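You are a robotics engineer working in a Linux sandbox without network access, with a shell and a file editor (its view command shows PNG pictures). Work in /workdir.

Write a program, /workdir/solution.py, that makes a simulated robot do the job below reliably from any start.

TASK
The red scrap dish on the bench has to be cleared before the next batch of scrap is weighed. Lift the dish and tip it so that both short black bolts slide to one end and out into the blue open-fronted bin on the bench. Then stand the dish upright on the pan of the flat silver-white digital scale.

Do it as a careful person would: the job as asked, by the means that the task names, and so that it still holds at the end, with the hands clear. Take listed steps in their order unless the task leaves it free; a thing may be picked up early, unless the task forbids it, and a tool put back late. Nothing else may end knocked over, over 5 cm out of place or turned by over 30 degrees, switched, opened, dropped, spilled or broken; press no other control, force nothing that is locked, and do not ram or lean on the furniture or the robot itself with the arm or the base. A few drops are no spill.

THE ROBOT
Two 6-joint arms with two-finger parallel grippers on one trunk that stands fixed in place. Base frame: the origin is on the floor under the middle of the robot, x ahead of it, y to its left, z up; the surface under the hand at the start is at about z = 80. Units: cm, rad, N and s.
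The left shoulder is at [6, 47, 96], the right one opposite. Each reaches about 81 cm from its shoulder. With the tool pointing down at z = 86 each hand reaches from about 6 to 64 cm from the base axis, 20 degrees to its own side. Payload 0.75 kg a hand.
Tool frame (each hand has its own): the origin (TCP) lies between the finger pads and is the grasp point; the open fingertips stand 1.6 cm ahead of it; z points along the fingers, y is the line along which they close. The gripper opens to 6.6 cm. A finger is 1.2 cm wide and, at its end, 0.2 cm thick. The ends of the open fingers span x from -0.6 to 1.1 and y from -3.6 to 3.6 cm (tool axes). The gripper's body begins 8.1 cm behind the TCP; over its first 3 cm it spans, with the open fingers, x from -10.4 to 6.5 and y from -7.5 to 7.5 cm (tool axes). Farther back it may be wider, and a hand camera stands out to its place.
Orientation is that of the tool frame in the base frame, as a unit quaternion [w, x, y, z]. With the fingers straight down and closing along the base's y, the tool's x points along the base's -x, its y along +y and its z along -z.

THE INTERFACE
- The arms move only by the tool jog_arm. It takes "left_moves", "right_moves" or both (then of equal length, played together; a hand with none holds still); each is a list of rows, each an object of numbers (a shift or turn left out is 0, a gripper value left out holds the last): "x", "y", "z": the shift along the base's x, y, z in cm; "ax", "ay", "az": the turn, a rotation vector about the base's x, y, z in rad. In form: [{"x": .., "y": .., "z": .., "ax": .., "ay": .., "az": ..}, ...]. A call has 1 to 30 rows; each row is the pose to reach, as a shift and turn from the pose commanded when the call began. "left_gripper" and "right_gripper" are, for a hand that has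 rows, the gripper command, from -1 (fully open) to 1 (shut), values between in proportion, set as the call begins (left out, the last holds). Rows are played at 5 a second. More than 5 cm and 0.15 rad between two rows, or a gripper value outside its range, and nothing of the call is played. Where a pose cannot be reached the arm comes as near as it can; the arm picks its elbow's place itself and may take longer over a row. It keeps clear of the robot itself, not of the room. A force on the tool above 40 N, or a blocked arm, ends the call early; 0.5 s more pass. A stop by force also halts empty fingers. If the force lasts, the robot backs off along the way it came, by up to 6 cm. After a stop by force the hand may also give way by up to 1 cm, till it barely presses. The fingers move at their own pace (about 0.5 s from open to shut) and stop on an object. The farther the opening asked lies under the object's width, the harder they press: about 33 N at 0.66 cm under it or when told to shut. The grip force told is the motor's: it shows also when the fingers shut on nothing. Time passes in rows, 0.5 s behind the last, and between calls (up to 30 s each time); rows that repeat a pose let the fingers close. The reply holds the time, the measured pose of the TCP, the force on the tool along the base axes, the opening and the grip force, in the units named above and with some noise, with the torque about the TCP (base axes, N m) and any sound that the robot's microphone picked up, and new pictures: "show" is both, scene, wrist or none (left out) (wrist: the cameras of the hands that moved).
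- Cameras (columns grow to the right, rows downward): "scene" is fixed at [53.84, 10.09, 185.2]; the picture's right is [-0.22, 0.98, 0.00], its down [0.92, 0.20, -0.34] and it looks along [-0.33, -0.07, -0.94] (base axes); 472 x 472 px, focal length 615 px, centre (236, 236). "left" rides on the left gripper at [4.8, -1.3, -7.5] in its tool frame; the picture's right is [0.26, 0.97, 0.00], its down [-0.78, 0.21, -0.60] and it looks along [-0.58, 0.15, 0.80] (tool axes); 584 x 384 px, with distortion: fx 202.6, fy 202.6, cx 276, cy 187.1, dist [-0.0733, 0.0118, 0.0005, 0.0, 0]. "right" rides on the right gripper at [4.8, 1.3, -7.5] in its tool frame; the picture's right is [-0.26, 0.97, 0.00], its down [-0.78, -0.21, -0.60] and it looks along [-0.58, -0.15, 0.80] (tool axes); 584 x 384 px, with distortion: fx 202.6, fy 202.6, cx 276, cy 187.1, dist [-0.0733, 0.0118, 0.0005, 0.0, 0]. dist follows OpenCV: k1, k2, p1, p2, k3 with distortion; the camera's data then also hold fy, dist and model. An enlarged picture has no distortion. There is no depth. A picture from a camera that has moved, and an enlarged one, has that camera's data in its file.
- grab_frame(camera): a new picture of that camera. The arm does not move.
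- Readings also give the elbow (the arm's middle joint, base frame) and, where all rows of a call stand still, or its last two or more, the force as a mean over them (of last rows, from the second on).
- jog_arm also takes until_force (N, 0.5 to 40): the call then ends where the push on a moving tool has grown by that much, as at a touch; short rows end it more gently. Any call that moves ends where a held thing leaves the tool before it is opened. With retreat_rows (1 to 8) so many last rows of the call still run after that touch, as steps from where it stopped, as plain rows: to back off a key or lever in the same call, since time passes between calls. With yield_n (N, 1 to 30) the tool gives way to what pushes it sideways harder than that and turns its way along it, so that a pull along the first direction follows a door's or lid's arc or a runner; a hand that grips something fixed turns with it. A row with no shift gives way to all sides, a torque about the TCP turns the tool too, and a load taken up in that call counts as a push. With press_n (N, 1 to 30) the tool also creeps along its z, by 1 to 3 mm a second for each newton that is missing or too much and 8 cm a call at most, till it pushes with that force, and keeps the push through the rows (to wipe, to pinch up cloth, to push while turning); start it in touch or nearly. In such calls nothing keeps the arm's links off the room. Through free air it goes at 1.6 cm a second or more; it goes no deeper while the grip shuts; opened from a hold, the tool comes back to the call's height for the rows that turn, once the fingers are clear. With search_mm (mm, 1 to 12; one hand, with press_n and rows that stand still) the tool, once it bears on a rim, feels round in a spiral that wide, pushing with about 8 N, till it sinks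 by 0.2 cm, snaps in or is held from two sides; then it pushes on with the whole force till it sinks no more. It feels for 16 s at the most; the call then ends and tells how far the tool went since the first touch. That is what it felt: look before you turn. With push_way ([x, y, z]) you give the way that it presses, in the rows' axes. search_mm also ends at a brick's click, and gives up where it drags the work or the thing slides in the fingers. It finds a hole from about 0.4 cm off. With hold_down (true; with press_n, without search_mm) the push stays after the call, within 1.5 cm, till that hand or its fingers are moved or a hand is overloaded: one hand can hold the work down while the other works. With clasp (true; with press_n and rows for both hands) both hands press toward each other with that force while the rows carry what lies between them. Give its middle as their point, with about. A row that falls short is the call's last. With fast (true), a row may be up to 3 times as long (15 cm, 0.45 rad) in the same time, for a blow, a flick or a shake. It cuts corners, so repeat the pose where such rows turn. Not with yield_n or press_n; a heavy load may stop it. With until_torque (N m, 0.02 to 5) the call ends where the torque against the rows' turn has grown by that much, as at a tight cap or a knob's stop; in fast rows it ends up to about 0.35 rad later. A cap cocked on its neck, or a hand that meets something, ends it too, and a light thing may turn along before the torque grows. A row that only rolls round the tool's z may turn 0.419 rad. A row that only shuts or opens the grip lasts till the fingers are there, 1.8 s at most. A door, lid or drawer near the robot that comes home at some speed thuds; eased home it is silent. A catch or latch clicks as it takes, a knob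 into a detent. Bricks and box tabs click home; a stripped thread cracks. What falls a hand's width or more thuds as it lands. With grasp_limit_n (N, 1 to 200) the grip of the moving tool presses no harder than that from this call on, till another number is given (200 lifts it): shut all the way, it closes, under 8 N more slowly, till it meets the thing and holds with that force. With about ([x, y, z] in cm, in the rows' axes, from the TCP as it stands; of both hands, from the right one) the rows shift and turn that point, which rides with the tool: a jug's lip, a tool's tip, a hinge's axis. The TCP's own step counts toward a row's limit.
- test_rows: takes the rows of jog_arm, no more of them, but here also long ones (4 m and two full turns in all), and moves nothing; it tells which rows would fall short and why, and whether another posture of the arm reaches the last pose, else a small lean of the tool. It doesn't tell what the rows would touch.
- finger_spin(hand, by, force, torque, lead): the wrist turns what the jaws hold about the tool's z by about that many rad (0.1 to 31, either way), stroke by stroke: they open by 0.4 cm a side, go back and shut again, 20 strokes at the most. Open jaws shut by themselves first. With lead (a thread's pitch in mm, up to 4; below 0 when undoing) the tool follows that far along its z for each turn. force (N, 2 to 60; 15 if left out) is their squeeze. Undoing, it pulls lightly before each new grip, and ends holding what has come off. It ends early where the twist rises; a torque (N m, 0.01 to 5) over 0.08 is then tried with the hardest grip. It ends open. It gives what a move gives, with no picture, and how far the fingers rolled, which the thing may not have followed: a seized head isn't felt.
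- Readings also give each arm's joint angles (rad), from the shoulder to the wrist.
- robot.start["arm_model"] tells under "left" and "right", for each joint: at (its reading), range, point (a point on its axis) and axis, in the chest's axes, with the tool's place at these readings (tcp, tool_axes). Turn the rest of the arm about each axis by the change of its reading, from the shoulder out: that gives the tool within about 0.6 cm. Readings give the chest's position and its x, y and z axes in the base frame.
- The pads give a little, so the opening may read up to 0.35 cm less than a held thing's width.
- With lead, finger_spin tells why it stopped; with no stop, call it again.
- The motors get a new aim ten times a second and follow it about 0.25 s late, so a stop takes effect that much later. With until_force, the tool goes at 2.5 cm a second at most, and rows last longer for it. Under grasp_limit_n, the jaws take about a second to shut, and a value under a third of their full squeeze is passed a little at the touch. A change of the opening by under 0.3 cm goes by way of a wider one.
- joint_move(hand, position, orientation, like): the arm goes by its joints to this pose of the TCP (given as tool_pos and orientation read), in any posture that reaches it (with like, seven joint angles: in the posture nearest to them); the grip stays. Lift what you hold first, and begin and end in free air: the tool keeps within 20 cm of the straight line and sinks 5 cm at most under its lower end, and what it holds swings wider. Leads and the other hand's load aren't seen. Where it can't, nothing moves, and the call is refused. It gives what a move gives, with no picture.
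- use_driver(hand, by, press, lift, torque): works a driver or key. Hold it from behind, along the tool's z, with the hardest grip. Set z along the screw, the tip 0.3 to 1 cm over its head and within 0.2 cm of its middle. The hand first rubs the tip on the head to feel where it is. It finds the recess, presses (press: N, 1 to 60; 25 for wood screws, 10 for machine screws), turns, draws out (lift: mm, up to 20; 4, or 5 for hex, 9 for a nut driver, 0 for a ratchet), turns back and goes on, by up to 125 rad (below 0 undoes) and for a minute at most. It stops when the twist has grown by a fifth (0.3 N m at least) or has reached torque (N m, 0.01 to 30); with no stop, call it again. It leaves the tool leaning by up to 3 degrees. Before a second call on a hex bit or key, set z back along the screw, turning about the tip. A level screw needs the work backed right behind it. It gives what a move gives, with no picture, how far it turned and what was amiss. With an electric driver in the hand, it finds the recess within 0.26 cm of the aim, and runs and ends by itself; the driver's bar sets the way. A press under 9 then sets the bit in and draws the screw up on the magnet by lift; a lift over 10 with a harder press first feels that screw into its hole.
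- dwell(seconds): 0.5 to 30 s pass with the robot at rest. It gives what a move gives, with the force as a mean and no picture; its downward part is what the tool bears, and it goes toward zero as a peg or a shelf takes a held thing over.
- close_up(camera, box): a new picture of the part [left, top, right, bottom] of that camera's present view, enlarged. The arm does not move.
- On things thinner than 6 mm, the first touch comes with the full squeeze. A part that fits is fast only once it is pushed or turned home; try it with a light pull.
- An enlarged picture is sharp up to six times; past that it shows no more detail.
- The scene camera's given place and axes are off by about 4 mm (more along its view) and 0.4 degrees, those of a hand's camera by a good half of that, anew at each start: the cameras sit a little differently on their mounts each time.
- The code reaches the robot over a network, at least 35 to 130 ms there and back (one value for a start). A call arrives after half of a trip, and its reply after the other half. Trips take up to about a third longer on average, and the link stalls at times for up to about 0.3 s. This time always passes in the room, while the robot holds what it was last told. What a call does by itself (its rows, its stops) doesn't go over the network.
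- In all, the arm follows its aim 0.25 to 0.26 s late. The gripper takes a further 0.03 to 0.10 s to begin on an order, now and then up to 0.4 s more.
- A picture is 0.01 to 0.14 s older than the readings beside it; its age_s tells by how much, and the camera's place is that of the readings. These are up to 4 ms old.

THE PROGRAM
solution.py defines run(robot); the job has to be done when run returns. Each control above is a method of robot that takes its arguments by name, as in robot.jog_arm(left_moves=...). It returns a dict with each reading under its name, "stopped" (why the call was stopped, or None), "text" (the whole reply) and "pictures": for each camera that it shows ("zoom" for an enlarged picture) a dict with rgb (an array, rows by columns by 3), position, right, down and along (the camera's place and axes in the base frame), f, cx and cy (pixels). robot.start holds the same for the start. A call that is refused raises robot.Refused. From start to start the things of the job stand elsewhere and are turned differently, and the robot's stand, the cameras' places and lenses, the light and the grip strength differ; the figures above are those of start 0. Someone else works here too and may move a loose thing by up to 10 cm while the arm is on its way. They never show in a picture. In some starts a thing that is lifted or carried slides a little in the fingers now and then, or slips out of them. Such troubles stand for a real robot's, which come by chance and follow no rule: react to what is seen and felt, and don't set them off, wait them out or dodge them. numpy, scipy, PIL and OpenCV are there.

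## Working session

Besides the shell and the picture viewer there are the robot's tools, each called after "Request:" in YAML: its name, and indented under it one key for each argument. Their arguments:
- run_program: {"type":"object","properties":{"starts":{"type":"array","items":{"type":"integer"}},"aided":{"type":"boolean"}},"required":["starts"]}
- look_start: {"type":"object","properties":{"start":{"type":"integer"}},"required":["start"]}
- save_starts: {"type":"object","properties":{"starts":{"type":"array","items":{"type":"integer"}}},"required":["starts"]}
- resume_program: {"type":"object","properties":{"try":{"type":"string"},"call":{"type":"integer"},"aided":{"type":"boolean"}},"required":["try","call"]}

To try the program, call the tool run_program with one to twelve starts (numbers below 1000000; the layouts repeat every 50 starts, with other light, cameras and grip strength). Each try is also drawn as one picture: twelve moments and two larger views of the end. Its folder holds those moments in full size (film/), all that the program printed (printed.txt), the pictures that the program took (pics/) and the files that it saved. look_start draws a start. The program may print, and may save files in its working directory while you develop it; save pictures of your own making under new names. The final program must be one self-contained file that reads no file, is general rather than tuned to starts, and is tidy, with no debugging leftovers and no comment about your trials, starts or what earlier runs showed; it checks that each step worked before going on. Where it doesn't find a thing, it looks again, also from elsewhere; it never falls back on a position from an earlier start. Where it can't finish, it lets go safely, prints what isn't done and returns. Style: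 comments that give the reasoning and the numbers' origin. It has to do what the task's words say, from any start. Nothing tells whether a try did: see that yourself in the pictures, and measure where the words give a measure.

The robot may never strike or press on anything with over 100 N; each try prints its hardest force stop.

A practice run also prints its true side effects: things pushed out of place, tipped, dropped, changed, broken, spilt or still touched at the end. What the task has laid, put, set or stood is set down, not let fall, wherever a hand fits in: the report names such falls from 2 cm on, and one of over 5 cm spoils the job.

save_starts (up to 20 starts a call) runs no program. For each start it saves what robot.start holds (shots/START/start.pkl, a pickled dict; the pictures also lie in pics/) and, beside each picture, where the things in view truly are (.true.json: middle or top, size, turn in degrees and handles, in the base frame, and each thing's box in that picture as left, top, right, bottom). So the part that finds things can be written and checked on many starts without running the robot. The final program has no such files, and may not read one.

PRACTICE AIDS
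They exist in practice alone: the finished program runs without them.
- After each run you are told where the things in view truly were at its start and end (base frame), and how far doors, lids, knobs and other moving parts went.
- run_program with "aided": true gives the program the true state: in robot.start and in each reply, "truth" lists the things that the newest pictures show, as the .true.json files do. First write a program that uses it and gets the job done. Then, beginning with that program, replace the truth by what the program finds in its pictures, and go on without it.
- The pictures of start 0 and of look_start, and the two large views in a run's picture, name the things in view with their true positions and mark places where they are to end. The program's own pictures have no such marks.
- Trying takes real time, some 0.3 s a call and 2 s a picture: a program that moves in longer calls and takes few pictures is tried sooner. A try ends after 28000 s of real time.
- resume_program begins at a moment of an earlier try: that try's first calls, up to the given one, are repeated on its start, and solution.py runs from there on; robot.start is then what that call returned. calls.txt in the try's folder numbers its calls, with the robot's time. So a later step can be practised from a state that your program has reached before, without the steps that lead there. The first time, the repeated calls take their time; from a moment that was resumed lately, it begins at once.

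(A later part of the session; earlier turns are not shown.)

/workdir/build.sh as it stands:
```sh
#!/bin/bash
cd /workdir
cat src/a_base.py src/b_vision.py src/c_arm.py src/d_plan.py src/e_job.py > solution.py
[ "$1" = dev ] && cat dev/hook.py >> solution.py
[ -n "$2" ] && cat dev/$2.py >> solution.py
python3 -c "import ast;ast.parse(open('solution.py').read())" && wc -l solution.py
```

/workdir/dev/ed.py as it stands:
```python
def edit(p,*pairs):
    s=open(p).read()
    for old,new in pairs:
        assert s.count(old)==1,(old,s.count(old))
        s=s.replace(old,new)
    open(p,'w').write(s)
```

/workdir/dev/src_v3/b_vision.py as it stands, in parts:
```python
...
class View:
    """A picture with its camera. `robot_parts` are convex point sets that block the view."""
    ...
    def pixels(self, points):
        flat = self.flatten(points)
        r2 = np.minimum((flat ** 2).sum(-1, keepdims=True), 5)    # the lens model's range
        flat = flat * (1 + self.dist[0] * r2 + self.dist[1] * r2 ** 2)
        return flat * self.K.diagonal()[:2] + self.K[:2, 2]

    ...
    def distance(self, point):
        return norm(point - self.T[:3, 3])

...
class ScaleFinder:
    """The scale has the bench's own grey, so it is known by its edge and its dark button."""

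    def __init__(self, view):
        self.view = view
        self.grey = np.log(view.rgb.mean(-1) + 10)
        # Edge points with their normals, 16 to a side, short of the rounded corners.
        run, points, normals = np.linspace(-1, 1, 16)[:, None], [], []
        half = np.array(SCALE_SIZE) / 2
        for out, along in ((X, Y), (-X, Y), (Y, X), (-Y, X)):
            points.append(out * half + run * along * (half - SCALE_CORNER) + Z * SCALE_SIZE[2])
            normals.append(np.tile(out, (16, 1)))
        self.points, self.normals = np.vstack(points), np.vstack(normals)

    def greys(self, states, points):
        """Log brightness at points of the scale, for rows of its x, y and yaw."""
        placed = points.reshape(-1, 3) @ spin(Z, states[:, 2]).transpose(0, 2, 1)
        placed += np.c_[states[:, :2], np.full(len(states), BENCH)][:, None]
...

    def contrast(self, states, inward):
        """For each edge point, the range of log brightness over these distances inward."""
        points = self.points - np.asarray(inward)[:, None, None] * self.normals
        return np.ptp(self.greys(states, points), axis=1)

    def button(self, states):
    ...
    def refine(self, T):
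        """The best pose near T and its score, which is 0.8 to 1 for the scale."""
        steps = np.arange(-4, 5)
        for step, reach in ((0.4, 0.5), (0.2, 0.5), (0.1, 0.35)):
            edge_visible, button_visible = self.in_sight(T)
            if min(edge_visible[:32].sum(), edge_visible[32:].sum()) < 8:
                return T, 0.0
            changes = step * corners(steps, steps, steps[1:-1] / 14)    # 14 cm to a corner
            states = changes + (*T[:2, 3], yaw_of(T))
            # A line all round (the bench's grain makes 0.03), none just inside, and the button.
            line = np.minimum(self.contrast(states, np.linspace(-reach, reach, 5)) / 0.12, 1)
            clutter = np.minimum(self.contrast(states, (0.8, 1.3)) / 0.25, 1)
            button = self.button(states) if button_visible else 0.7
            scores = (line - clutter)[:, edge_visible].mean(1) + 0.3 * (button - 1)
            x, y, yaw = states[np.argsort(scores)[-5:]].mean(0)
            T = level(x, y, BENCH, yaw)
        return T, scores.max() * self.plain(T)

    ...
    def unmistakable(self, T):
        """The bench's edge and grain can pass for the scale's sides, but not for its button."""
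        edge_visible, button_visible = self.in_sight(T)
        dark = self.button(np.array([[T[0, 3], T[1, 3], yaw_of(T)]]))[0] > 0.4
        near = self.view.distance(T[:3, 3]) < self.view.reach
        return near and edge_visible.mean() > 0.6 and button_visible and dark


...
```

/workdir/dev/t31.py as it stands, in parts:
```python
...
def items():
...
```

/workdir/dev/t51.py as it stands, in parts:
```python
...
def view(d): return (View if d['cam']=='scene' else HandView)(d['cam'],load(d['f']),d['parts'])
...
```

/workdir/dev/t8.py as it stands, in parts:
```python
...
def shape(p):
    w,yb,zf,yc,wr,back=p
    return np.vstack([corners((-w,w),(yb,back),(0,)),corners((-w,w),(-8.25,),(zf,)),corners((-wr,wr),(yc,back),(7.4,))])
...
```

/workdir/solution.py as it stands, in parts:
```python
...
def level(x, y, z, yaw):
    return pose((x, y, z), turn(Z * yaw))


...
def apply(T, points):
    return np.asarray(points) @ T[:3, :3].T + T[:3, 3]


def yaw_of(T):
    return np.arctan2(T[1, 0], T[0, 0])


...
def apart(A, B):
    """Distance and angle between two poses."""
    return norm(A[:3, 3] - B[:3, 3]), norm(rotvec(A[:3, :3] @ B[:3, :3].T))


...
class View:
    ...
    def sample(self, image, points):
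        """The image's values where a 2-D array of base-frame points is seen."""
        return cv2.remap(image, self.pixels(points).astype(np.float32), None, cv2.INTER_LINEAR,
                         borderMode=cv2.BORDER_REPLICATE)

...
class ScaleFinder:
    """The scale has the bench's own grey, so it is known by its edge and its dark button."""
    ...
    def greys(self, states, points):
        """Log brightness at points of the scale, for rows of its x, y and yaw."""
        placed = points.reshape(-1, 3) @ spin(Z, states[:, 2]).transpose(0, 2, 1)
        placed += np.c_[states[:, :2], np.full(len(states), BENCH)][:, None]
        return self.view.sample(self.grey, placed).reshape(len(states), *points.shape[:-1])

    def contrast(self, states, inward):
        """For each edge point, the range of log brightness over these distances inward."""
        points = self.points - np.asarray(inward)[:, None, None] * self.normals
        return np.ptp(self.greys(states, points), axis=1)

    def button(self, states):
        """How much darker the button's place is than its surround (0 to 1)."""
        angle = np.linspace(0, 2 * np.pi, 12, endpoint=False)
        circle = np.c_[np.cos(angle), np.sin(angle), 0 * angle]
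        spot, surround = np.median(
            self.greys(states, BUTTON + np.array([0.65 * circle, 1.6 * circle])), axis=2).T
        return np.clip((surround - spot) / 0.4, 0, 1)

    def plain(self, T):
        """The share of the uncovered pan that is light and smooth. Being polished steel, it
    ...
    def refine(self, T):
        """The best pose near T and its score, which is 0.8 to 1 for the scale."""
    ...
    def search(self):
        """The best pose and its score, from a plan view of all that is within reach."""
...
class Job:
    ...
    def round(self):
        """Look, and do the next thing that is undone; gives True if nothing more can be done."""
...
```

```bash
cd /workdir && cat > dev/sc1.py <<'EOF'
import sys, json, numpy as np, cv2, time
sys.path.insert(0,'/workdir')
import solution as S
def load(f, cls=S.View):
    p=json.load(open(f[:-4]+'.json')); p['rgb']=cv2.imread(f)[...,::-1].copy()
    return cls('scene',p,[])
if __name__=='__main__':
    for f in sys.argv[1:]:
        v=load(f); F=S.ScaleFinder(v)
        t=time.time(); T,s=F.search(); print(f, 'search', None if T is None else np.round([T[0,3],T[1,3],S.yaw_of(T)/S.DEG],1), round(s,2), round(time.time()-t,2))
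        T,s=F.refine(S.level(36,-27,S.BENCH,-np.pi/2)); print('  refine', np.round([T[0,3],T[1,3],S.yaw_of(T)/S.DEG],1), round(s,2))
        T,s=F.refine(S.level(36,-27,S.BENCH,0)); print('  refine', np.round([T[0,3],T[1,3],S.yaw_of(T)/S.DEG],1), round(s,2))
        st=np.array([[T[0,3],T[1,3],S.yaw_of(T)]])
        print(np.round(F.contrast(st,np.linspace(-.35,.35,5)).reshape(4,16),2)); print(np.round(F.contrast(st,(0.8,1.3)).reshape(4,16),2)); print(F.button(st), F.plain(T))
EOF
python3 dev/sc1.py runs/054_start8124/pics/004_scene.png
```

```text
runs/054_start8124/pics/004_scene.png search [ 36.2 -26.9 -90.3] 0.63 2.32
  refine [ 36.2 -26.9 -90.3] 0.62
  refine [ 33.7 -29.6   1.9] 0.15
[[0.   0.   0.   0.   0.   0.   0.   0.   0.   0.   0.   0.   0.   0.
  0.   0.  ]
 [0.07 0.05 0.04 0.07 0.14 0.21 0.2  0.23 0.19 0.19 0.15 0.17 0.11 0.09
  0.11 0.1 ]
 [0.15 0.12 0.16 0.14 0.13 0.17 0.11 0.18 0.17 0.17 0.18 0.14 0.16 0.17
  0.1  0.1 ]
 [0.   0.01 0.01 0.01 0.   0.01 0.   0.01 0.   0.   0.   0.   0.   0.
  0.   0.  ]]
[[0.   0.   0.   0.   0.   0.   0.   0.   0.   0.   0.   0.   0.   0.
  0.   0.  ]
 [0.01 0.01 0.01 0.04 0.   0.01 0.   0.   0.05 0.07 0.04 0.02 0.01 0.
  0.   0.  ]
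 [0.   0.   0.   0.   0.   0.   0.   0.   0.   0.   0.   0.   0.   0.
  0.   0.  ]
 [0.01 0.   0.03 0.01 0.01 0.02 0.   0.   0.   0.   0.01 0.   0.   0.
  0.   0.  ]]
[0.00016689] 1.0
```

```bash
cd /workdir && nproc && cat > dev/sc2.py <<'EOF'
import sys, json, glob, os, re, numpy as np, cv2, time
sys.path.insert(0,'/workdir'); sys.path.insert(0,'/workdir/dev')
import solution as S
from sc1 import load
from multiprocessing import Pool
def files():
    seen={}
    for d in sorted(glob.glob('runs/*_start*')):
        s=int(d.split('start')[1])
        f=d+'/pics/004_scene.png'
        if os.path.exists(f) and os.path.exists(f[:-4]+'.json') and os.path.exists(d+'/pics/005_zoom.png'): seen[s]=f
    return seen
def one(item):
    s,f=item; cv2.setNumThreads(1)
    v=load(f); F=S.ScaleFinder(v); T,sc=F.search()
    if T is None: return s,0,None,0,0
    pts=S.apply(T,F.points+0.8*F.normals)
    clip=float(np.mean(v.sample(v.rgb.mean(-1),pts[None])>250))
    pts=S.apply(T,F.points-0.8*F.normals)
    clip2=float(np.mean(v.sample(v.rgb.mean(-1),pts[None])>250))
    return s,round(float(sc),2),np.round([T[0,3],T[1,3],S.yaw_of(T)/S.DEG],1).tolist(),round(clip,2),round(clip2,2)
if __name__=='__main__':
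    with Pool(4) as p: R=p.map(one,list(files().items()))
    R.sort(key=lambda r:r[1]); print(len(R))
    for r in R[:14]: print(r)
    print('most clipped'); 
    for r in sorted(R,key=lambda r:-r[3])[:8]: print(r)
EOF
OMP_NUM_THREADS=1 OPENBLAS_NUM_THREADS=1 python3 dev/sc2.py
python3 - <<'EOF'
import sys; sys.path.insert(0,'/workdir'); sys.path.insert(0,'/workdir/dev')
import numpy as np, solution as S
from sc1 import load
np.set_printoptions(linewidth=200)
v=load('/workdir/runs/054_start8124/pics/004_scene.png'); F=S.ScaleFinder(v)
T,s=F.refine(S.level(36,-27,S.BENCH,-np.pi/2)); st=np.array([[T[0,3],T[1,3],S.yaw_of(T)]])
print(np.round(F.contrast(st,np.linspace(-.35,.35,5)).reshape(4,16),2)); print(np.round(F.contrast(st,(0.8,1.3)).reshape(4,16),2)); print(F.button(st), F.plain(T))
print(np.round(np.exp(F.greys(st,F.points+0.8*F.normals))-10).reshape(4,16))
EOF
```

```text
2
86
(8124, 0.63, [36.2, -26.9, -90.3], 0.47, 1.0)
(32, 0.82, [40.4, -26.4, -89.0], 0.0, 0.12)
(321, 0.83, [35.7, -22.3, -89.5], 0.0, 0.0)
(33, 0.84, [35.8, -27.3, -89.8], 0.25, 1.0)
(320, 0.85, [36.5, -22.2, -89.9], 0.25, 1.0)
(327, 0.85, [36.3, -18.3, -90.8], 0.0, 0.0)
(309, 0.86, [35.3, -21.6, -89.0], 0.0, 0.0)
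(329, 0.86, [40.9, -16.1, -89.8], 0.02, 0.2)
(303, 0.87, [36.1, -22.6, -89.1], 0.0, 0.03)
(4426, 0.87, [36.4, -22.7, -89.9], 0.0, 0.39)
(5434, 0.87, [34.7, -17.3, -89.5], 0.0, 0.59)
(2, 0.88, [40.6, -22.0, -89.0], 0.0, 0.12)
(55, 0.88, [35.8, -27.8, -89.5], 0.0, 0.0)
(49, 0.88, [35.7, -21.0, -89.3], 0.0, 0.42)
most clipped
(8124, 0.63, [36.2, -26.9, -90.3], 0.47, 1.0)
(33, 0.84, [35.8, -27.3, -89.8], 0.25, 1.0)
(320, 0.85, [36.5, -22.2, -89.9], 0.25, 1.0)
(134, 0.89, [35.8, -17.8, -89.8], 0.17, 1.0)
(45, 0.89, [35.8, -26.4, -89.6], 0.16, 0.66)
(7508, 0.88, [35.4, -22.5, -89.5], 0.08, 1.0)
(44, 0.96, [37.6, -17.6, -89.7], 0.05, 1.0)
(329, 0.86, [40.9, -16.1, -89.8], 0.02, 0.2)
[[0.16 0.15 0.1  0.12 0.07 0.09 0.09 0.03 0.11 0.03 0.03 0.09 0.01 0.04 0.08 0.  ]
 [0.1  0.1  0.16 0.14 0.1  0.17 0.18 0.16 0.14 0.16 0.08 0.09 0.12 0.1  0.08 0.12]
 [0.   0.02 0.02 0.01 0.   0.   0.   0.01 0.03 0.02 0.   0.   0.   0.02 0.04 0.03]
 [0.16 0.16 0.15 0.14 0.16 0.18 0.2  0.17 0.15 0.19 0.17 0.14 0.14 0.14 0.14 0.15]]
[[0.   0.   0.   0.   0.   0.   0.   0.   0.   0.   0.   0.   0.   0.   0.   0.  ]
 [0.   0.   0.   0.   0.   0.   0.   0.   0.   0.   0.   0.   0.   0.   0.   0.  ]
 [0.   0.   0.   0.   0.   0.   0.   0.   0.   0.   0.   0.   0.   0.   0.   0.  ]
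 [0.   0.   0.   0.   0.01 0.03 0.04 0.04 0.05 0.06 0.05 0.02 0.   0.   0.   0.  ]]
[1.] 1.0
[[221. 222. 241. 242. 245. 254. 248. 249. 255. 251. 255. 255. 255. 255. 254. 255.]
 [244. 247. 240. 242. 247. 239. 240. 235. 245. 241. 253. 255. 255. 249. 254. 255.]
 [255. 255. 255. 255. 255. 255. 255. 255. 255. 254. 255. 255. 255. 255. 255. 255.]
 [242. 238. 241. 236. 232. 234. 228. 228. 227. 225. 226. 225. 226. 221. 221. 216.]]
```

```bash
cd /workdir && cat dev/ed.py && python3 - <<'EOF'
import sys; sys.path.insert(0,'dev')
from ed import edit
edit('src/b_vision.py',
('''    """The scale has the bench's own grey, so it is known by its edge and its dark button."""

    def __init__(self, view):
        self.view = view
        self.grey = np.log(view.rgb.mean(-1) + 10)
''','''    """The scale has the bench's own grey, so it is known by its edge and its dark button."""

    unseen = 0.7    # the mark (0 to 1) for a feature that cannot show: neither for nor against

    def __init__(self, view):
        self.view = view
        self.grey = np.log(view.rgb.mean(-1) + 10)
        self.white = np.percentile(self.grey, 99.5) - 0.03    # glare clips to this and more
'''),
('''    def contrast(self, states, inward):
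        """For each edge point, the range of log brightness over these distances inward."""
        points = self.points - np.asarray(inward)[:, None, None] * self.normals
        return np.ptp(self.greys(states, points), axis=1)
''','''    def across(self, states, inward):
        """Log brightness at these distances inward (second axis) from each edge point."""
        return self.greys(states, self.points - np.asarray(inward)[:, None, None] * self.normals)
'''),
('''            line = np.minimum(self.contrast(states, np.linspace(-reach, reach, 5)) / 0.12, 1)
            clutter = np.minimum(self.contrast(states, (0.8, 1.3)) / 0.25, 1)
            button = self.button(states) if button_visible else 0.7
''','''            line = np.ptp(self.across(states, np.linspace(-reach, reach, 5)), axis=1) / 0.12
            # Where glare burns out both the pan and the bench, the line fades or vanishes.
            burnt = self.across(states, (-0.8, 0.8)).min(axis=1) > self.white
            line = np.minimum(line + self.unseen * burnt, 1)
            clutter = np.minimum(np.ptp(self.across(states, (0.8, 1.3)), axis=1) / 0.25, 1)
            button = self.button(states) if button_visible else self.unseen
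'''))
EOF
./build.sh && cat > dev/sc3.py <<'EOF'
import sys, json, glob, os, re, numpy as np, cv2, time, importlib.util
sys.path.insert(0,'/workdir'); sys.path.insert(0,'/workdir/dev')
import solution as S, solution_052 as O
from multiprocessing import Pool
from sc2 import files
def load(M,f,gain,at):
    p=json.load(open(f[:-4]+'.json')); im=cv2.imread(f)[...,::-1].astype(np.float32)
    p['rgb']=im; v=M.View('scene',p,[])
    if gain!=1:
        c=v.pixels(at[:3,3]); yy,xx=np.mgrid[:im.shape[0],:im.shape[1]]
        r=30*v.K[0,0]/v.distance(at[:3,3])
        im=im*(1+(gain-1)*np.exp(-((xx-c[0])**2+(yy-c[1])**2)/(2*r*r)))[...,None]
    p['rgb']=np.clip(im,0,255).astype(np.uint8)
    return M.View('scene',p,[])
def one(a):
    s,f,gains=a; cv2.setNumThreads(1)
    T0,_=O.ScaleFinder(load(O,f,1,None)).search(); out=[]
    for g in gains:
        row=[]
        for M in (O,S):
            v=load(M,f,g,T0); F=M.ScaleFinder(v); T,sc=F.search()
            row.append('%.2f/%s'%(sc,'-' if T is None else '%.1f,%.0f'%(S.apart(T,T0)[0],S.apart(T,T0)[1]/S.DEG)))
        pts=S.apply(T0,F.points+0.8*F.normals); clip=float(np.mean(v.sample(v.rgb.mean(-1),pts[None])>250))
        out.append('g%.2f c%.2f %s>%s'%(g,clip,*row))
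    return s,out
if __name__=='__main__':
    fs=files(); gains=eval(sys.argv[1]); ss=[int(x) for x in sys.argv[2:]] or list(fs)
    with Pool(2) as p:
        for s,o in p.map(one,[(s,fs[s],gains) for s in ss]): print(s,' | '.join(o))
EOF
OMP_NUM_THREADS=1 OPENBLAS_NUM_THREADS=1 python3 dev/sc3.py "(1,1.07,1.15,1.3)" 8124 33 320 134 45 7508 44 49
```

```text
def edit(p,*pairs):
    s=open(p).read()
    for old,new in pairs:
        assert s.count(old)==1,(old,s.count(old))
        s=s.replace(old,new)
    open(p,'w').write(s)
1527 solution.py
8124 g1.00 c0.47 0.63/0.0,0>0.91/0.0,0 | g1.07 c0.77 0.56/0.1,0>0.91/0.1,0 | g1.15 c0.94 0.42/0.2,0>0.89/0.1,1 | g1.30 c1.00 0.39/34.1,84>0.51/34.0,85
33 g1.00 c0.25 0.84/0.0,0>0.96/0.1,0 | g1.07 c0.28 0.79/0.0,0>0.96/0.0,0 | g1.15 c0.39 0.72/0.1,1>0.94/0.1,0 | g1.30 c0.73 0.61/0.1,0>0.94/0.1,0
320 g1.00 c0.25 0.85/0.0,0>0.96/0.0,0 | g1.07 c0.31 0.80/0.1,0>0.97/0.0,0 | g1.15 c0.67 0.70/0.0,0>0.96/0.0,0 | g1.30 c0.89 0.52/0.2,0>0.91/0.1,1
134 g1.00 c0.17 0.89/0.0,0>0.96/0.0,0 | g1.07 c0.30 0.80/0.0,0>0.95/0.1,0 | g1.15 c0.53 0.68/0.1,1>0.96/0.1,0 | g1.30 c0.97 0.41/0.2,1>0.93/0.1,1
45 g1.00 c0.16 0.89/0.0,0>0.96/0.0,0 | g1.07 c0.25 0.83/0.1,0>0.94/0.0,0 | g1.15 c0.33 0.73/0.1,1>0.93/0.1,0 | g1.30 c0.83 0.55/0.3,1>0.91/0.0,1
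7508 g1.00 c0.08 0.88/0.0,0>0.94/0.1,0 | g1.07 c0.22 0.78/0.1,0>0.94/0.1,0 | g1.15 c0.28 0.65/0.2,0>0.88/0.1,0 | g1.30 c0.70 0.39/0.3,0>0.87/0.2,1
44 g1.00 c0.05 0.96/0.0,0>0.96/0.0,0 | g1.07 c0.16 0.86/0.0,0>0.90/0.1,0 | g1.15 c0.55 0.74/0.1,0>0.97/0.1,0 | g1.30 c0.80 0.55/0.1,0>0.86/0.1,0
49 g1.00 c0.00 0.88/0.0,0>0.88/0.0,0 | g1.07 c0.09 0.89/0.1,0>0.91/0.1,0 | g1.15 c0.55 0.87/0.2,0>0.98/0.2,1 | g1.30 c0.78 0.75/0.4,1>0.98/0.3,1
```

```bash
cd /workdir && python3 - <<'EOF'
import sys; sys.path.insert(0,'dev')
from ed import edit
edit('src/b_vision.py',
('''            # Where glare burns out both the pan and the bench, the line fades or vanishes.
            burnt = self.across(states, (-0.8, 0.8)).min(axis=1) > self.white
            line = np.minimum(line + self.unseen * burnt, 1)
''','''            # Where glare burns out both the pan and the bench, the line fades or vanishes.
            # That is forgiven only while the button shows and pins the scale's place down.
            burnt = self.across(states, (-0.8, 0.8)).min(axis=1) > self.white
            line = np.minimum(line + self.unseen * (burnt & button_visible), 1)
'''),
('''            if min(edge_visible[:32].sum(), edge_visible[32:].sum()) < 8:
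                return T, 0.0
''','''            if (min(edge_visible[:32].sum(), edge_visible[32:].sum()) < 8
                    or self.view.distance(T[:3, 3]) > self.view.reach):
                return T, 0.0
'''),
('''        near = self.view.distance(T[:3, 3]) < self.view.reach
        return near and edge_visible.mean() > 0.6 and button_visible and dark
''','''        return edge_visible.mean() > 0.6 and button_visible and dark
'''))
EOF
./build.sh && export OMP_NUM_THREADS=1 OPENBLAS_NUM_THREADS=1 && timeout 560 python3 dev/sc3.py "(1,)" > dev/sc3.txt; python3 - <<'EOF'
import re
R=[]
for l in open('/workdir/dev/sc3.txt'):
    m=re.match(r'(\d+) g1.00 c(\S+) (\S+)/(\S+)>(\S+)/(\S+),(\S+)',l); R.append((int(m[1]),float(m[3]),float(m[5]),float(m[6]),float(m[7])))
print(len(R),'min new score',min(r[2] for r in R),'max shift',max(r[3] for r in R),'max turn',max(r[4] for r in R),'lower than before',[r for r in R if r[2]<r[1]-0.005])
EOF
cat dev/hook.py | head -70
```

```text
1528 solution.py
86 min new score 0.82 max shift 0.1 max turn 1.0 lower than before []


# ======== dev hook
import time as _time, pickle as _pickle
_run = run
_LOG = []
def _say(*a):
    _LOG.append(' '.join(str(x) for x in a))
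def _r(v, n=1): return np.round(np.asarray(v, float), n).tolist()
class _Spy:
    def __init__(self, robot):
        self._robot = robot; self.start = robot.start; self.Refused = robot.Refused; self.n = 0; self.last = {}; self.note(robot.start)
    def note(self, r):
        for t in r.get('truth', []) or []:
            if t['name'] in ('scrap dish', 'reject bin', 'digital scale'):
                self.last[t['name']] = t
        self.bolts = [t for t in r.get('truth', []) or [] if t['name'] == 'short reject bolt'] or getattr(self, 'bolts', [])
    def __getattr__(self, name):
        f = getattr(self._robot, name)
        def call(**k):
            r = f(**k); self.n += 1; self.note(r)
            if name == 'jog_arm':
                s = 'left' if 'left_moves' in k else 'right'
                _say('   ', self.n, s[0], len(k[s + '_moves']), 't', r.get('clock'), r[s + '_tool_pos'], 'F', r[s + '_contact_force'], 'q', _r(np.array(r[s + '_joint angles'])[4:], 2), 'w', r[s + '_gripper_width'], r[s + '_gripper_force'], r['stopped'] or '', [l for l in r['text'].split('\n') if 'heard' in l] or '')
            elif name in ('grab_frame', 'close_up'):
                _say('   ', self.n, name, k.get('camera'), self.state())
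            return r
        return call
    def state(self):
        return ' '.join(f"{n.split()[1]}{_r(t['centre'])}y{t['yaw']:.0f}t{t['tilt']:.0f}" for n, t in self.last.items()) + ' b' + str([_r(b['centre']) for b in self.bolts])
def _wrap(owner, name, show):
    f = owner[name] if isinstance(owner, dict) else getattr(owner, name)
    def g(*a, **k):
        t0 = _time.process_time()
        if show is None: _say('>', name, *[x.side for x in a if isinstance(x, Arm)])
        r = f(*a, **k)
        if show: _say('  =', name, show(r, a), '%.1fs' % (_time.process_time() - t0))
        return r
    if isinstance(owner, dict): owner[name] = g
    else: setattr(owner, name, g)
def _P(T): return None if T is None else f"{_r(T[:3, 3])}y{np.degrees(yaw_of(T)):.0f}t{np.degrees(tilt_of(T)):.0f}"
def _G(G): return None if G is None else f"{_r(G[:3, 3])} lean {np.degrees(np.arctan2(G[0, 2], -G[2, 2])):.0f} roll {np.degrees(np.arcsin(G[1, 2])):.0f} twist {np.degrees(np.arcsin(G[1, 0])):.0f}"
for _n in ('round', 'take', 'tip', 'lower', 'stand', 'count_binned', 'put_back', 'give_up', 'pick_bolt', 'lay_bolt', 'fetch_stray'):
    if hasattr(Job, _n): _wrap(Job, _n, None)
_wrap(globals(), 'track', lambda r, a: f"{('dish', 0, 'bin')[a[1].channel]} {_P(r[0])} {r[1]:.2f}")
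_wrap(globals(), 'find_standing', lambda r, a: f"{('dish', 0, 'bin')[a[1].channel]} {_P(r[0])} {r[1]:.2f}")
_wrap(globals(), 'bolts_in_dish', lambda r, a: _r(r))
_wrap(globals(), 'bolts_in_bin', lambda r, a: _r(r))
_wrap(Job, 'take', lambda r, a: _G(a[2]))
_wrap(ScaleFinder, 'search', lambda r, a: f"{_P(r[0])} {r[1]:.2f}")
_wrap(Job, 'note_strays', lambda r, a: _r(a[0].world.strays))
_wrap(globals(), 'plan_fetch', lambda r, a: r and (_r(r[0][:3, 3]), _r(r[0][:3, 2], 2), _r(r[1][:3, 3])))
_wrap(globals(), 'bolts_on_bench', lambda r, a: _r(r) if len(a) == 2 else '')
_wrap(Job, 'scale_moved', lambda r, a: r)
_wrap(Job, 'bin_moved', lambda r, a: r)
_wrap(Job, 'true_offset', lambda r, a: f"{_r(r)} seen in bin {_r(apply(inv(a[0].world.bin), apply(a[2].dish, a[3]) + r))}")
_wrap(Job, 'find_scale', lambda r, a: _P(r))
_wrap(Job, 'measure_hold', lambda r, a: _G(a[1].grasp))
_OFF = []
_to = Job.true_offset
def _to2(self, view, arm, point, *a):
    cu = self.robot._robot.close_up; got = []
    real = self.close_up
    def spy(*x):
        v = real(*x); got.append(v); return v
    self.close_up = spy
    try: r = _to(self, view, arm, point, *a)
    finally: del self.close_up
    v = got[0]
    _OFF.append(dict(rgb=v.rgb.astype(np.float16), T=v.T, K=v.K, parts=v.robot_parts, dish=arm.dish, point=point, bin=self.world.bin, scale=self.world.scale, truth=dict(self.robot.last)))
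```

```bash
cd /workdir && ./build.sh dev && cat dev/sum.sh
```

```text
1626 solution.py
#!/bin/bash
for r in "$@"; do echo == $r; grep -n -E "SPILL|bolts_in|note_strays|^> (take|tip|pick|lay|count|put|give)|!!!" /workdir/runs/$r/log.txt | sed -E 's/, /,/g; s/ [0-9.]+s$//; s/,8[0-9]\.[0-9]\]/]/g; s/bolts_in_//; s/note_//' | awk -F: '{k=$2; if (k!=last) print; last=k}' | cut -c1-110 | tr '\n' '|' | sed 's/  = //g'; echo; done
```

Request:
run_program:
  starts: [8124,33]
  aided: true

```text
start 8124: the program ran to its end; ended at 396 s after 273 calls; force stops 0; side effects: none; picture: runs/055_start8124/film.png
truly, at the start (base frame, cm): scrap dish middle [35.0, -5.0, 81.5], turned -90.0 degrees; reject bin middle [36.1, 12.7, 83.7], turned -178.0 degrees; short reject bolt middle [35.0, -3.5, 81.6], turned -90.0 degrees; short reject bolt middle [35.0, -6.5, 81.6], turned -90.0 degrees; digital scale pan top [37.8, -27.0, 81.8], turned -90.0 degrees; digital scale middle [36.0, -27.0, 80.9], turned -90.0 degrees; digital scale tare button middle [27.4, -32.5, 81.9], slid to -0.0 (shut 0.0, open 0.2); left nest clamp middle [60.5, -16.9, 88.2], turned to 0.0 degrees (shut 0.0, open 100.0); alignment pin middle [54.5, -10.0, 82.7], turned -70.0 degrees; flange bolt middle [54.5, 6.0, 82.6], turned -67.0 degrees; flange bolt middle [54.5, 10.5, 82.6], turned -90.0 degrees; flange bolt middle [54.5, 1.5, 82.6], turned -44.0 degrees; alignment pin middle [54.5, -6.5, 82.7], turned -90.0 degrees; flange bolt middle [58.0, 6.0, 82.6], turned 2.0 degrees; flange bolt middle [58.0, 10.5, 82.6], turned -21.0 degrees; flange bolt middle [58.0, 1.5, 82.6], turned 25.0 degrees
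truly, at the end (base frame, cm): scrap dish middle [37.6, -26.5, 83.3], turned -53.0 degrees; reject bin middle [36.1, 12.8, 83.7], turned -179.0 degrees; short reject bolt middle [33.5, 11.1, 81.7], turned -92.0 degrees; short reject bolt middle [32.2, 7.7, 81.2], turned 65.0 degrees; digital scale pan top [37.8, -27.0, 81.8], turned -90.0 degrees; digital scale tare button middle [27.4, -32.5, 81.9], slid to -0.0 (shut 0.0, open 0.2); digital scale middle [36.0, -27.0, 80.9], turned -90.0 degrees
truly, parts that move: digital scale tare button slides from 0 (shut) to 2 (open) mm: -0 at the start, -0 to -0 on the way, -0 at the end; left nest clamp turns from 0 (shut) to 100 (open) degrees: 0 at the start, 0 to 0 on the way, 0 at the end; test bolt turns from 0 (shut) to 790 (open) degrees: 0 at the start, 0 to 0 on the way, 0 at the end; right bench drawer slides from 0 (shut) to 330 (open) mm: 0 at the start, 0 to 0 on the way, 0 at the end
Setback: the dish has slid too far to be tipped.
Setback: no place for the dish is within reach.
Setback: the left arm stopped: stopped in row 11 (left hand): the held thing left the tool; the commanded pose is now the measured one.
Done: both bolts are in the bin and the dish stands on the scale.

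start 33: the program ran to its end; ended at 149 s after 105 calls; force stops 0; side effects: none; picture: runs/055_start33/film.png
truly, at the start (base frame, cm): scrap dish middle [35.0, -5.0, 81.5], turned -90.0 degrees; reject bin middle [31.8, 20.6, 83.7], turned 125.0 degrees; short reject bolt middle [35.0, -3.5, 81.6], turned -90.0 degrees; short reject bolt middle [35.0, -6.5, 81.6], turned -90.0 degrees; digital scale pan top [37.8, -27.0, 81.8], turned -90.0 degrees; digital scale middle [36.0, -27.0, 80.9], turned -90.0 degrees; digital scale tare button middle [27.4, -32.5, 81.9], slid to -0.0 (shut 0.0, open 0.2); flange bolt middle [54.5, 10.5, 82.6], turned -90.0 degrees; flange bolt middle [54.5, 6.0, 82.6], turned -67.0 degrees; flange bolt middle [54.5, 1.5, 82.6], turned -44.0 degrees; direction switch middle [61.4, 34.0, 107.5], slid to 0.0 (shut 0.0, open 1.2); flange bolt middle [58.0, 10.5, 82.6], turned -21.0 degrees; alignment pin middle [54.5, -10.0, 82.7], turned -70.0 degrees; flange bolt middle [58.0, 6.0, 82.6], turned 2.0 degrees; alignment pin middle [54.5, -6.5, 82.7], turned -90.0 degrees; left nest clamp middle [60.5, -16.9, 88.2], turned to 0.0 degrees (shut 0.0, open 100.0)
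truly, at the end (base frame, cm): scrap dish middle [37.6, -26.8, 83.3], turned -92.0 degrees; reject bin middle [31.8, 20.6, 83.7], turned 125.0 degrees; short reject bolt middle [31.0, 16.0, 81.2], turned 0.0 degrees; short reject bolt middle [27.2, 20.4, 81.4], turned -47.0 degrees; digital scale pan top [37.8, -27.0, 81.8], turned -90.0 degrees; digital scale tare button middle [27.4, -32.5, 81.9], slid to -0.0 (shut 0.0, open 0.2); digital scale middle [36.0, -27.0, 80.9], turned -90.0 degrees
truly, parts that move: digital scale tare button slides from 0 (shut) to 2 (open) mm: -0 at the start, -0 to -0 on the way, -0 at the end; direction switch slides from 0 (shut) to 12 (open) mm: 0 at the start, 0 to 0 on the way, 0 at the end; left nest clamp turns from 0 (shut) to 100 (open) degrees: 0 at the start, 0 to 0 on the way, 0 at the end; test bolt turns from 0 (shut) to 790 (open) degrees: 0 at the start, 0 to 0 on the way, 0 at the end; right bench drawer slides from 0 (shut) to 330 (open) mm: 0 at the start, 0 to 0 on the way, 0 at the end
Done: both bolts are in the bin and the dish stands on the scale.
```

Request:
save_starts:
  starts: [500,501,502,503,504,505,506,507,508,509,510,511,512,513,514,515,516,517,518,519]

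```text
shots/500: start.pkl, pics/000_scene.true.json, pics/000_right.true.json, pics/000_left.true.json
shots/501: start.pkl, pics/000_scene.true.json, pics/000_right.true.json, pics/000_left.true.json
shots/502: start.pkl, pics/000_scene.true.json, pics/000_right.true.json, pics/000_left.true.json
shots/503: start.pkl, pics/000_scene.true.json, pics/000_right.true.json, pics/000_left.true.json
shots/504: start.pkl, pics/000_scene.true.json, pics/000_right.true.json, pics/000_left.true.json
shots/505: start.pkl, pics/000_scene.true.json, pics/000_right.true.json, pics/000_left.true.json
shots/506: start.pkl, pics/000_scene.true.json, pics/000_right.true.json, pics/000_left.true.json
shots/507: start.pkl, pics/000_scene.true.json, pics/000_right.true.json, pics/000_left.true.json
shots/508: start.pkl, pics/000_scene.true.json, pics/000_right.true.json, pics/000_left.true.json
shots/509: start.pkl, pics/000_scene.true.json, pics/000_right.true.json, pics/000_left.true.json
shots/510: start.pkl, pics/000_scene.true.json, pics/000_right.true.json, pics/000_left.true.json
shots/511: start.pkl, pics/000_scene.true.json, pics/000_right.true.json, pics/000_left.true.json
shots/512: start.pkl, pics/000_scene.true.json, pics/000_right.true.json, pics/000_left.true.json
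shots/513: start.pkl, pics/000_scene.true.json, pics/000_right.true.json, pics/000_left.true.json
shots/514: start.pkl, pics/000_scene.true.json, pics/000_right.true.json, pics/000_left.true.json
shots/515: start.pkl, pics/000_scene.true.json, pics/000_right.true.json, pics/000_left.true.json
shots/516: start.pkl, pics/000_scene.true.json, pics/000_right.true.json, pics/000_left.true.json
shots/517: start.pkl, pics/000_scene.true.json, pics/000_right.true.json, pics/000_left.true.json
shots/518: start.pkl, pics/000_scene.true.json, pics/000_right.true.json, pics/000_left.true.json
shots/519: start.pkl, pics/000_scene.true.json, pics/000_right.true.json, pics/000_left.true.json
```

```bash
cd /workdir && cat dev/lg.sh; grep -n -E "^> |!!!|measure_hold|= take|stopped|find_scale|search|strays|bolts_in|= stand|heard" runs/055_start8124/log.txt | sed -E 's/, /,/g' | awk -F: '{k=$2; sub(/ [0-9.]+s$/,"",k); if (k!=last && k !~ /note_strays \[\]/ && k !~ /find_scale \[36\.[123],-2[67]\.[890]/) print; last=k}' | cut -c1-130
```

```text
#!/bin/bash
# lg.sh RUN [from] [to] : compact log
sed -n "${2:-1},${3:-999}p" /workdir/runs/$1/log.txt | sed -E 's/grab_frame //; s/close_up scene.*/zoom/; s/; the commanded pose.*//; s/ 0\.[0-9]s$//' | awk '{ if (match($0,/bin\[[^]]*\]y[-0-9]*t[0-9]* scale\[[^]]*\]y[-0-9]*t[0-9]*/)) { s=substr($0,RSTART,RLENGTH); if (s==last) $0=substr($0,1,RSTART-1) substr($0,RSTART+RLENGTH); last=s } ; if (match($0,/ b\[.*\]$/)) { s=substr($0,RSTART,RLENGTH); if (s==lb) $0=substr($0,1,RSTART-1); lb=s }; print }' | sed -E 's/, /,/g; s/^ +/ /' | cut -c1-${W:-170}
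1:> round
7:  = bolts_in_dish [[35.4,-3.5,81.6],[35.4,-6.5,81.6]] 0.2s
9:  = search [36.1,-26.9,80.0]y-90t0 0.91 4.1s
14:> take right
27:  = search None 0.00 4.2s
28:  = find_scale None 4.5s
39:  = measure_hold [-1.5,3.7,2.6] lean 32 roll 0 twist 0 0.1s
40:  = take [-1.5,3.8,2.6] lean 30 roll 0 twist 0 5.6s
41:> stand right
45:  = search None 0.00 3.8s
46:  = find_scale None 4.0s
53:  = measure_hold [-1.5,3.7,2.8] lean 31 roll -0 twist -0 0.2s
57:  = search None 0.00 4.3s
58:  = find_scale None 4.3s
69:  = search None 0.00 3.8s
70:  = find_scale None 3.8s
74:> lower right
88:> round
94:  = bolts_in_dish [[33.9,-5.1,81.6],[36.6,-6.3,81.6]] 0.2s
100:> take left
124:  = measure_hold [1.6,3.8,2.4] lean -31 roll -0 twist 0 0.2s
125:  = take [1.5,3.8,2.6] lean -30 roll -0 twist 0 1.4s
129:    56 l 30 t 100.7 [36.58,19.52,94.44] F [19.8,-14.7,0.5] q [0.15,1.93,0.27] w 0.15 33.3  ['heard: thud']
131:> tip left
134:  = measure_hold [1.8,3.9,3.6] lean -48 roll -1 twist 1 0.1s
135:!!! the dish has slid too far to be tipped
137:> round
141:  = measure_hold [1.9,3.9,3.6] lean -53 roll -1 twist 1 0.1s
148:  = note_strays [[47.6,-2.3,80.9]] 0.2s
149:> put_back left
152:> lower left
173:  = bolts_in_dish [[40.0,-5.5,81.6]] 0.2s
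178:  = note_strays [[47.6,-2.3,80.9]] 0.2s
179:> take left
195:  = note_strays [[47.6,-2.3,80.9]] 0.3s
203:  = measure_hold [1.7,3.7,2.6] lean -32 roll 2 twist 0 0.1s
204:  = take [1.5,3.8,2.6] lean -30 roll -0 twist 0 1.4s
210:> tip left
213:  = measure_hold [1.5,3.8,2.8] lean -37 roll -0 twist 1 0.1s
224:  = measure_hold [1.6,3.7,2.9] lean -38 roll -0 twist 0 0.1s
244:  = measure_hold [1.4,3.8,2.8] lean -37 roll -1 twist 0 0.1s
245:  = bolts_in_dish [] 0.1s
246:> stand left
253:  = note_strays [[47.6,-2.3,80.9]] 0.3s
254:!!! no place for the dish is within reach
255:> round
259:  = measure_hold [1.4,3.8,2.7] lean -37 roll -1 twist 0 0.2s
266:  = note_strays [[47.6,-2.3,80.9]] 0.2s
267:> put_back left
270:> lower left
293:  = bolts_in_dish [] 0.2s
298:  = note_strays [[47.6,-2.3,80.9]] 0.2s
299:> count_binned
303:  = bolts_in_bin [[33.8,10.9,81.2]] 0.2s
304:> fetch_stray
306:> pick_bolt right
327:> lay_bolt right
353:> round
359:  = bolts_in_dish [[35.6,-6.5,81.6]] 0.2s
365:> take left
389:  = measure_hold [1.5,3.7,2.4] lean -31 roll 1 twist 0 0.2s
390:  = take [1.5,3.8,2.6] lean -30 roll -0 twist 0 1.4s
396:> tip left
399:  = measure_hold [1.3,3.8,2.8] lean -34 roll -0 twist 1 0.2s
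410:  = measure_hold [1.3,3.8,3.0] lean -34 roll 0 twist 0 0.1s
430:  = measure_hold [1.6,3.8,3.1] lean -30 roll -1 twist 0 0.2s
431:  = bolts_in_dish [] 0.1s
432:> stand left
441:    222 l 16 t 335.9 [28.51,-3.62,94.57] F [-0.4,2.5,0.0] q [-0.37,0.96,-2.42] w 0.0 25.4 stopped in row 11 (left hand): the h
442:!!! the left arm stopped: stopped in row 11 (left hand): the held thing left the tool; the commanded pose is now the measured 
443:> round
449:  = bolts_in_dish [] 0.2s
455:> count_binned
459:  = bolts_in_bin [[33.9,11.0,81.2],[32.7,7.8,81.2]] 0.2s
460:> take right
473:  = search None 0.00 3.6s
474:  = find_scale None 3.8s
485:  = measure_hold [-1.5,3.7,2.5] lean 32 roll -0 twist -0 0.2s
486:  = take [-1.5,3.8,2.6] lean 30 roll 0 twist 0 4.9s
487:> stand right
491:  = search None 0.00 4.0s
492:  = find_scale None 4.3s
499:  = measure_hold [-1.5,3.8,2.6] lean 33 roll -0 twist 0 0.1s
518:> lower right
533:> round
539:  = bolts_in_dish [] 0.2s
```

View /workdir/runs/055_start8124/film.png

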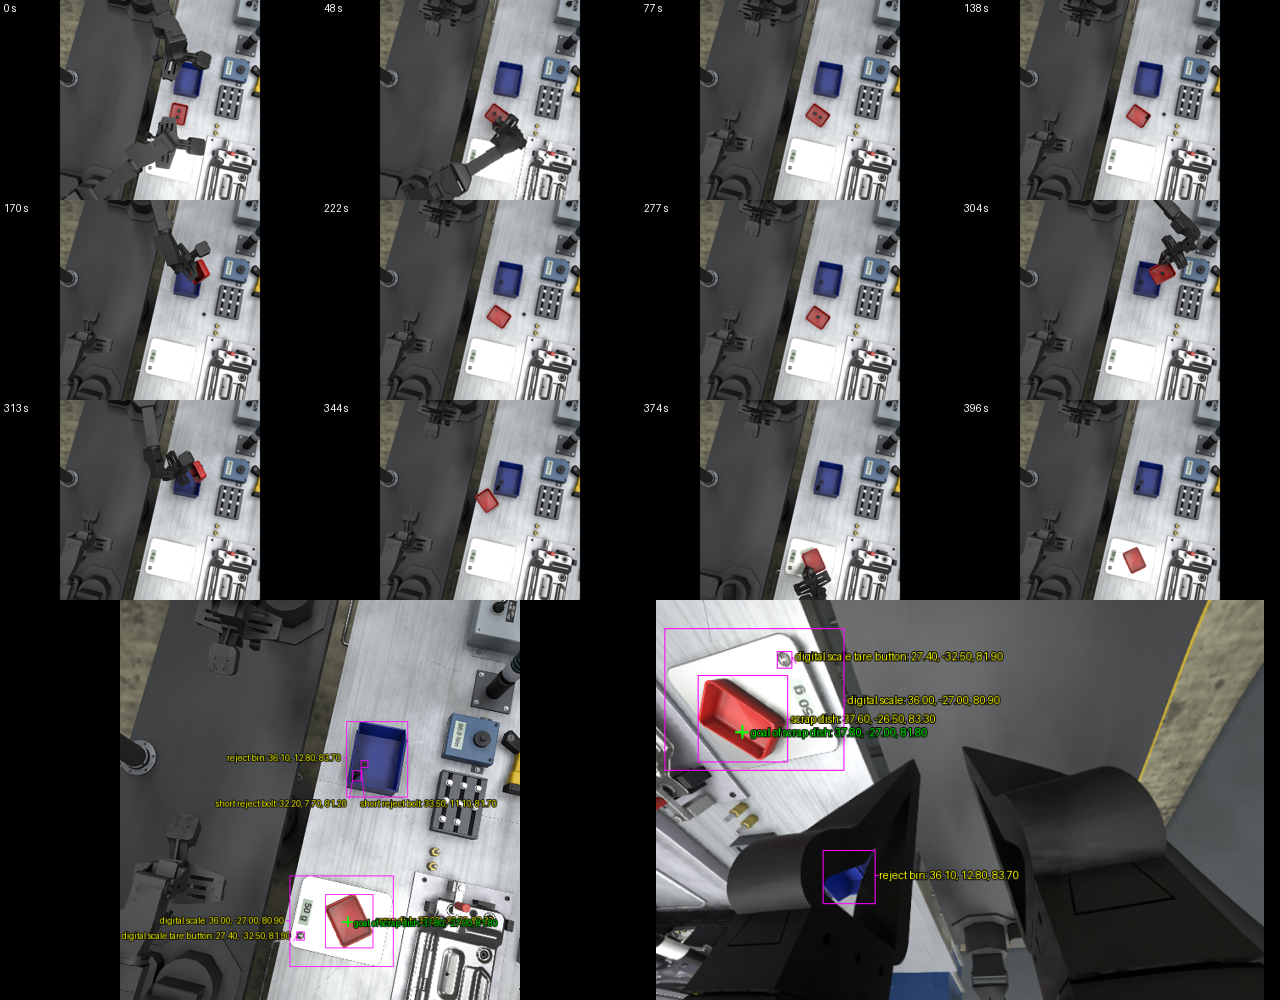

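Request:
save_starts:
  starts: [520,521,522,523,524,525,526,527,528,529,530,531,532,533,534,535,536,537,538,539]

```text
shots/520: start.pkl, pics/000_scene.true.json, pics/000_right.true.json, pics/000_left.true.json
shots/521: start.pkl, pics/000_scene.true.json, pics/000_right.true.json, pics/000_left.true.json
shots/522: start.pkl, pics/000_scene.true.json, pics/000_right.true.json, pics/000_left.true.json
shots/523: start.pkl, pics/000_scene.true.json, pics/000_right.true.json, pics/000_left.true.json
shots/524: start.pkl, pics/000_scene.true.json, pics/000_right.true.json, pics/000_left.true.json
shots/525: start.pkl, pics/000_scene.true.json, pics/000_right.true.json, pics/000_left.true.json
shots/526: start.pkl, pics/000_scene.true.json, pics/000_right.true.json, pics/000_left.true.json
shots/527: start.pkl, pics/000_scene.true.json, pics/000_right.true.json, pics/000_left.true.json
shots/528: start.pkl, pics/000_scene.true.json, pics/000_right.true.json, pics/000_left.true.json
shots/529: start.pkl, pics/000_scene.true.json, pics/000_right.true.json, pics/000_left.true.json
shots/530: start.pkl, pics/000_scene.true.json, pics/000_right.true.json, pics/000_left.true.json
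shots/531: start.pkl, pics/000_scene.true.json, pics/000_right.true.json, pics/000_left.true.json
shots/532: start.pkl, pics/000_scene.true.json, pics/000_right.true.json, pics/000_left.true.json
shots/533: start.pkl, pics/000_scene.true.json, pics/000_right.true.json, pics/000_left.true.json
shots/534: start.pkl, pics/000_scene.true.json, pics/000_right.true.json, pics/000_left.true.json
shots/535: start.pkl, pics/000_scene.true.json, pics/000_right.true.json, pics/000_left.true.json
shots/536: start.pkl, pics/000_scene.true.json, pics/000_right.true.json, pics/000_left.true.json
shots/537: start.pkl, pics/000_scene.true.json, pics/000_right.true.json, pics/000_left.true.json
shots/538: start.pkl, pics/000_scene.true.json, pics/000_right.true.json, pics/000_left.true.json
shots/539: start.pkl, pics/000_scene.true.json, pics/000_right.true.json, pics/000_left.true.json
```

Request:
save_starts:
  starts: [540,541,542,543,544,545,546,547,548,549,550,551,552,553,554,555,556,557,558,559]

```text
shots/540: start.pkl, pics/000_scene.true.json, pics/000_right.true.json, pics/000_left.true.json
shots/541: start.pkl, pics/000_scene.true.json, pics/000_right.true.json, pics/000_left.true.json
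shots/542: start.pkl, pics/000_scene.true.json, pics/000_right.true.json, pics/000_left.true.json
shots/543: start.pkl, pics/000_scene.true.json, pics/000_right.true.json, pics/000_left.true.json
shots/544: start.pkl, pics/000_scene.true.json, pics/000_right.true.json, pics/000_left.true.json
shots/545: start.pkl, pics/000_scene.true.json, pics/000_right.true.json, pics/000_left.true.json
shots/546: start.pkl, pics/000_scene.true.json, pics/000_right.true.json, pics/000_left.true.json
shots/547: start.pkl, pics/000_scene.true.json, pics/000_right.true.json, pics/000_left.true.json
shots/548: start.pkl, pics/000_scene.true.json, pics/000_right.true.json, pics/000_left.true.json
shots/549: start.pkl, pics/000_scene.true.json, pics/000_right.true.json, pics/000_left.true.json
shots/550: start.pkl, pics/000_scene.true.json, pics/000_right.true.json, pics/000_left.true.json
shots/551: start.pkl, pics/000_scene.true.json, pics/000_right.true.json, pics/000_left.true.json
shots/552: start.pkl, pics/000_scene.true.json, pics/000_right.true.json, pics/000_left.true.json
shots/553: start.pkl, pics/000_scene.true.json, pics/000_right.true.json, pics/000_left.true.json
shots/554: start.pkl, pics/000_scene.true.json, pics/000_right.true.json, pics/000_left.true.json
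shots/555: start.pkl, pics/000_scene.true.json, pics/000_right.true.json, pics/000_left.true.json
shots/556: start.pkl, pics/000_scene.true.json, pics/000_right.true.json, pics/000_left.true.json
shots/557: start.pkl, pics/000_scene.true.json, pics/000_right.true.json, pics/000_left.true.json
shots/558: start.pkl, pics/000_scene.true.json, pics/000_right.true.json, pics/000_left.true.json
shots/559: start.pkl, pics/000_scene.true.json, pics/000_right.true.json, pics/000_left.true.json
```

Request:
save_starts:
  starts: [560,561,562,563,564,565,566,567,568,569,570,571,572,573,574,575,576,577,578,579]

```text
shots/560: start.pkl, pics/000_scene.true.json, pics/000_right.true.json, pics/000_left.true.json
shots/561: start.pkl, pics/000_scene.true.json, pics/000_right.true.json, pics/000_left.true.json
shots/562: start.pkl, pics/000_scene.true.json, pics/000_right.true.json, pics/000_left.true.json
shots/563: start.pkl, pics/000_scene.true.json, pics/000_right.true.json, pics/000_left.true.json
shots/564: start.pkl, pics/000_scene.true.json, pics/000_right.true.json, pics/000_left.true.json
shots/565: start.pkl, pics/000_scene.true.json, pics/000_right.true.json, pics/000_left.true.json
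shots/566: start.pkl, pics/000_scene.true.json, pics/000_right.true.json, pics/000_left.true.json
shots/567: start.pkl, pics/000_scene.true.json, pics/000_right.true.json, pics/000_left.true.json
shots/568: start.pkl, pics/000_scene.true.json, pics/000_right.true.json, pics/000_left.true.json
shots/569: start.pkl, pics/000_scene.true.json, pics/000_right.true.json, pics/000_left.true.json
shots/570: start.pkl, pics/000_scene.true.json, pics/000_right.true.json, pics/000_left.true.json
shots/571: start.pkl, pics/000_scene.true.json, pics/000_right.true.json, pics/000_left.true.json
shots/572: start.pkl, pics/000_scene.true.json, pics/000_right.true.json, pics/000_left.true.json
shots/573: start.pkl, pics/000_scene.true.json, pics/000_right.true.json, pics/000_left.true.json
shots/574: start.pkl, pics/000_scene.true.json, pics/000_right.true.json, pics/000_left.true.json
shots/575: start.pkl, pics/000_scene.true.json, pics/000_right.true.json, pics/000_left.true.json
shots/576: start.pkl, pics/000_scene.true.json, pics/000_right.true.json, pics/000_left.true.json
shots/577: start.pkl, pics/000_scene.true.json, pics/000_right.true.json, pics/000_left.true.json
shots/578: start.pkl, pics/000_scene.true.json, pics/000_right.true.json, pics/000_left.true.json
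shots/579: start.pkl, pics/000_scene.true.json, pics/000_right.true.json, pics/000_left.true.json
```

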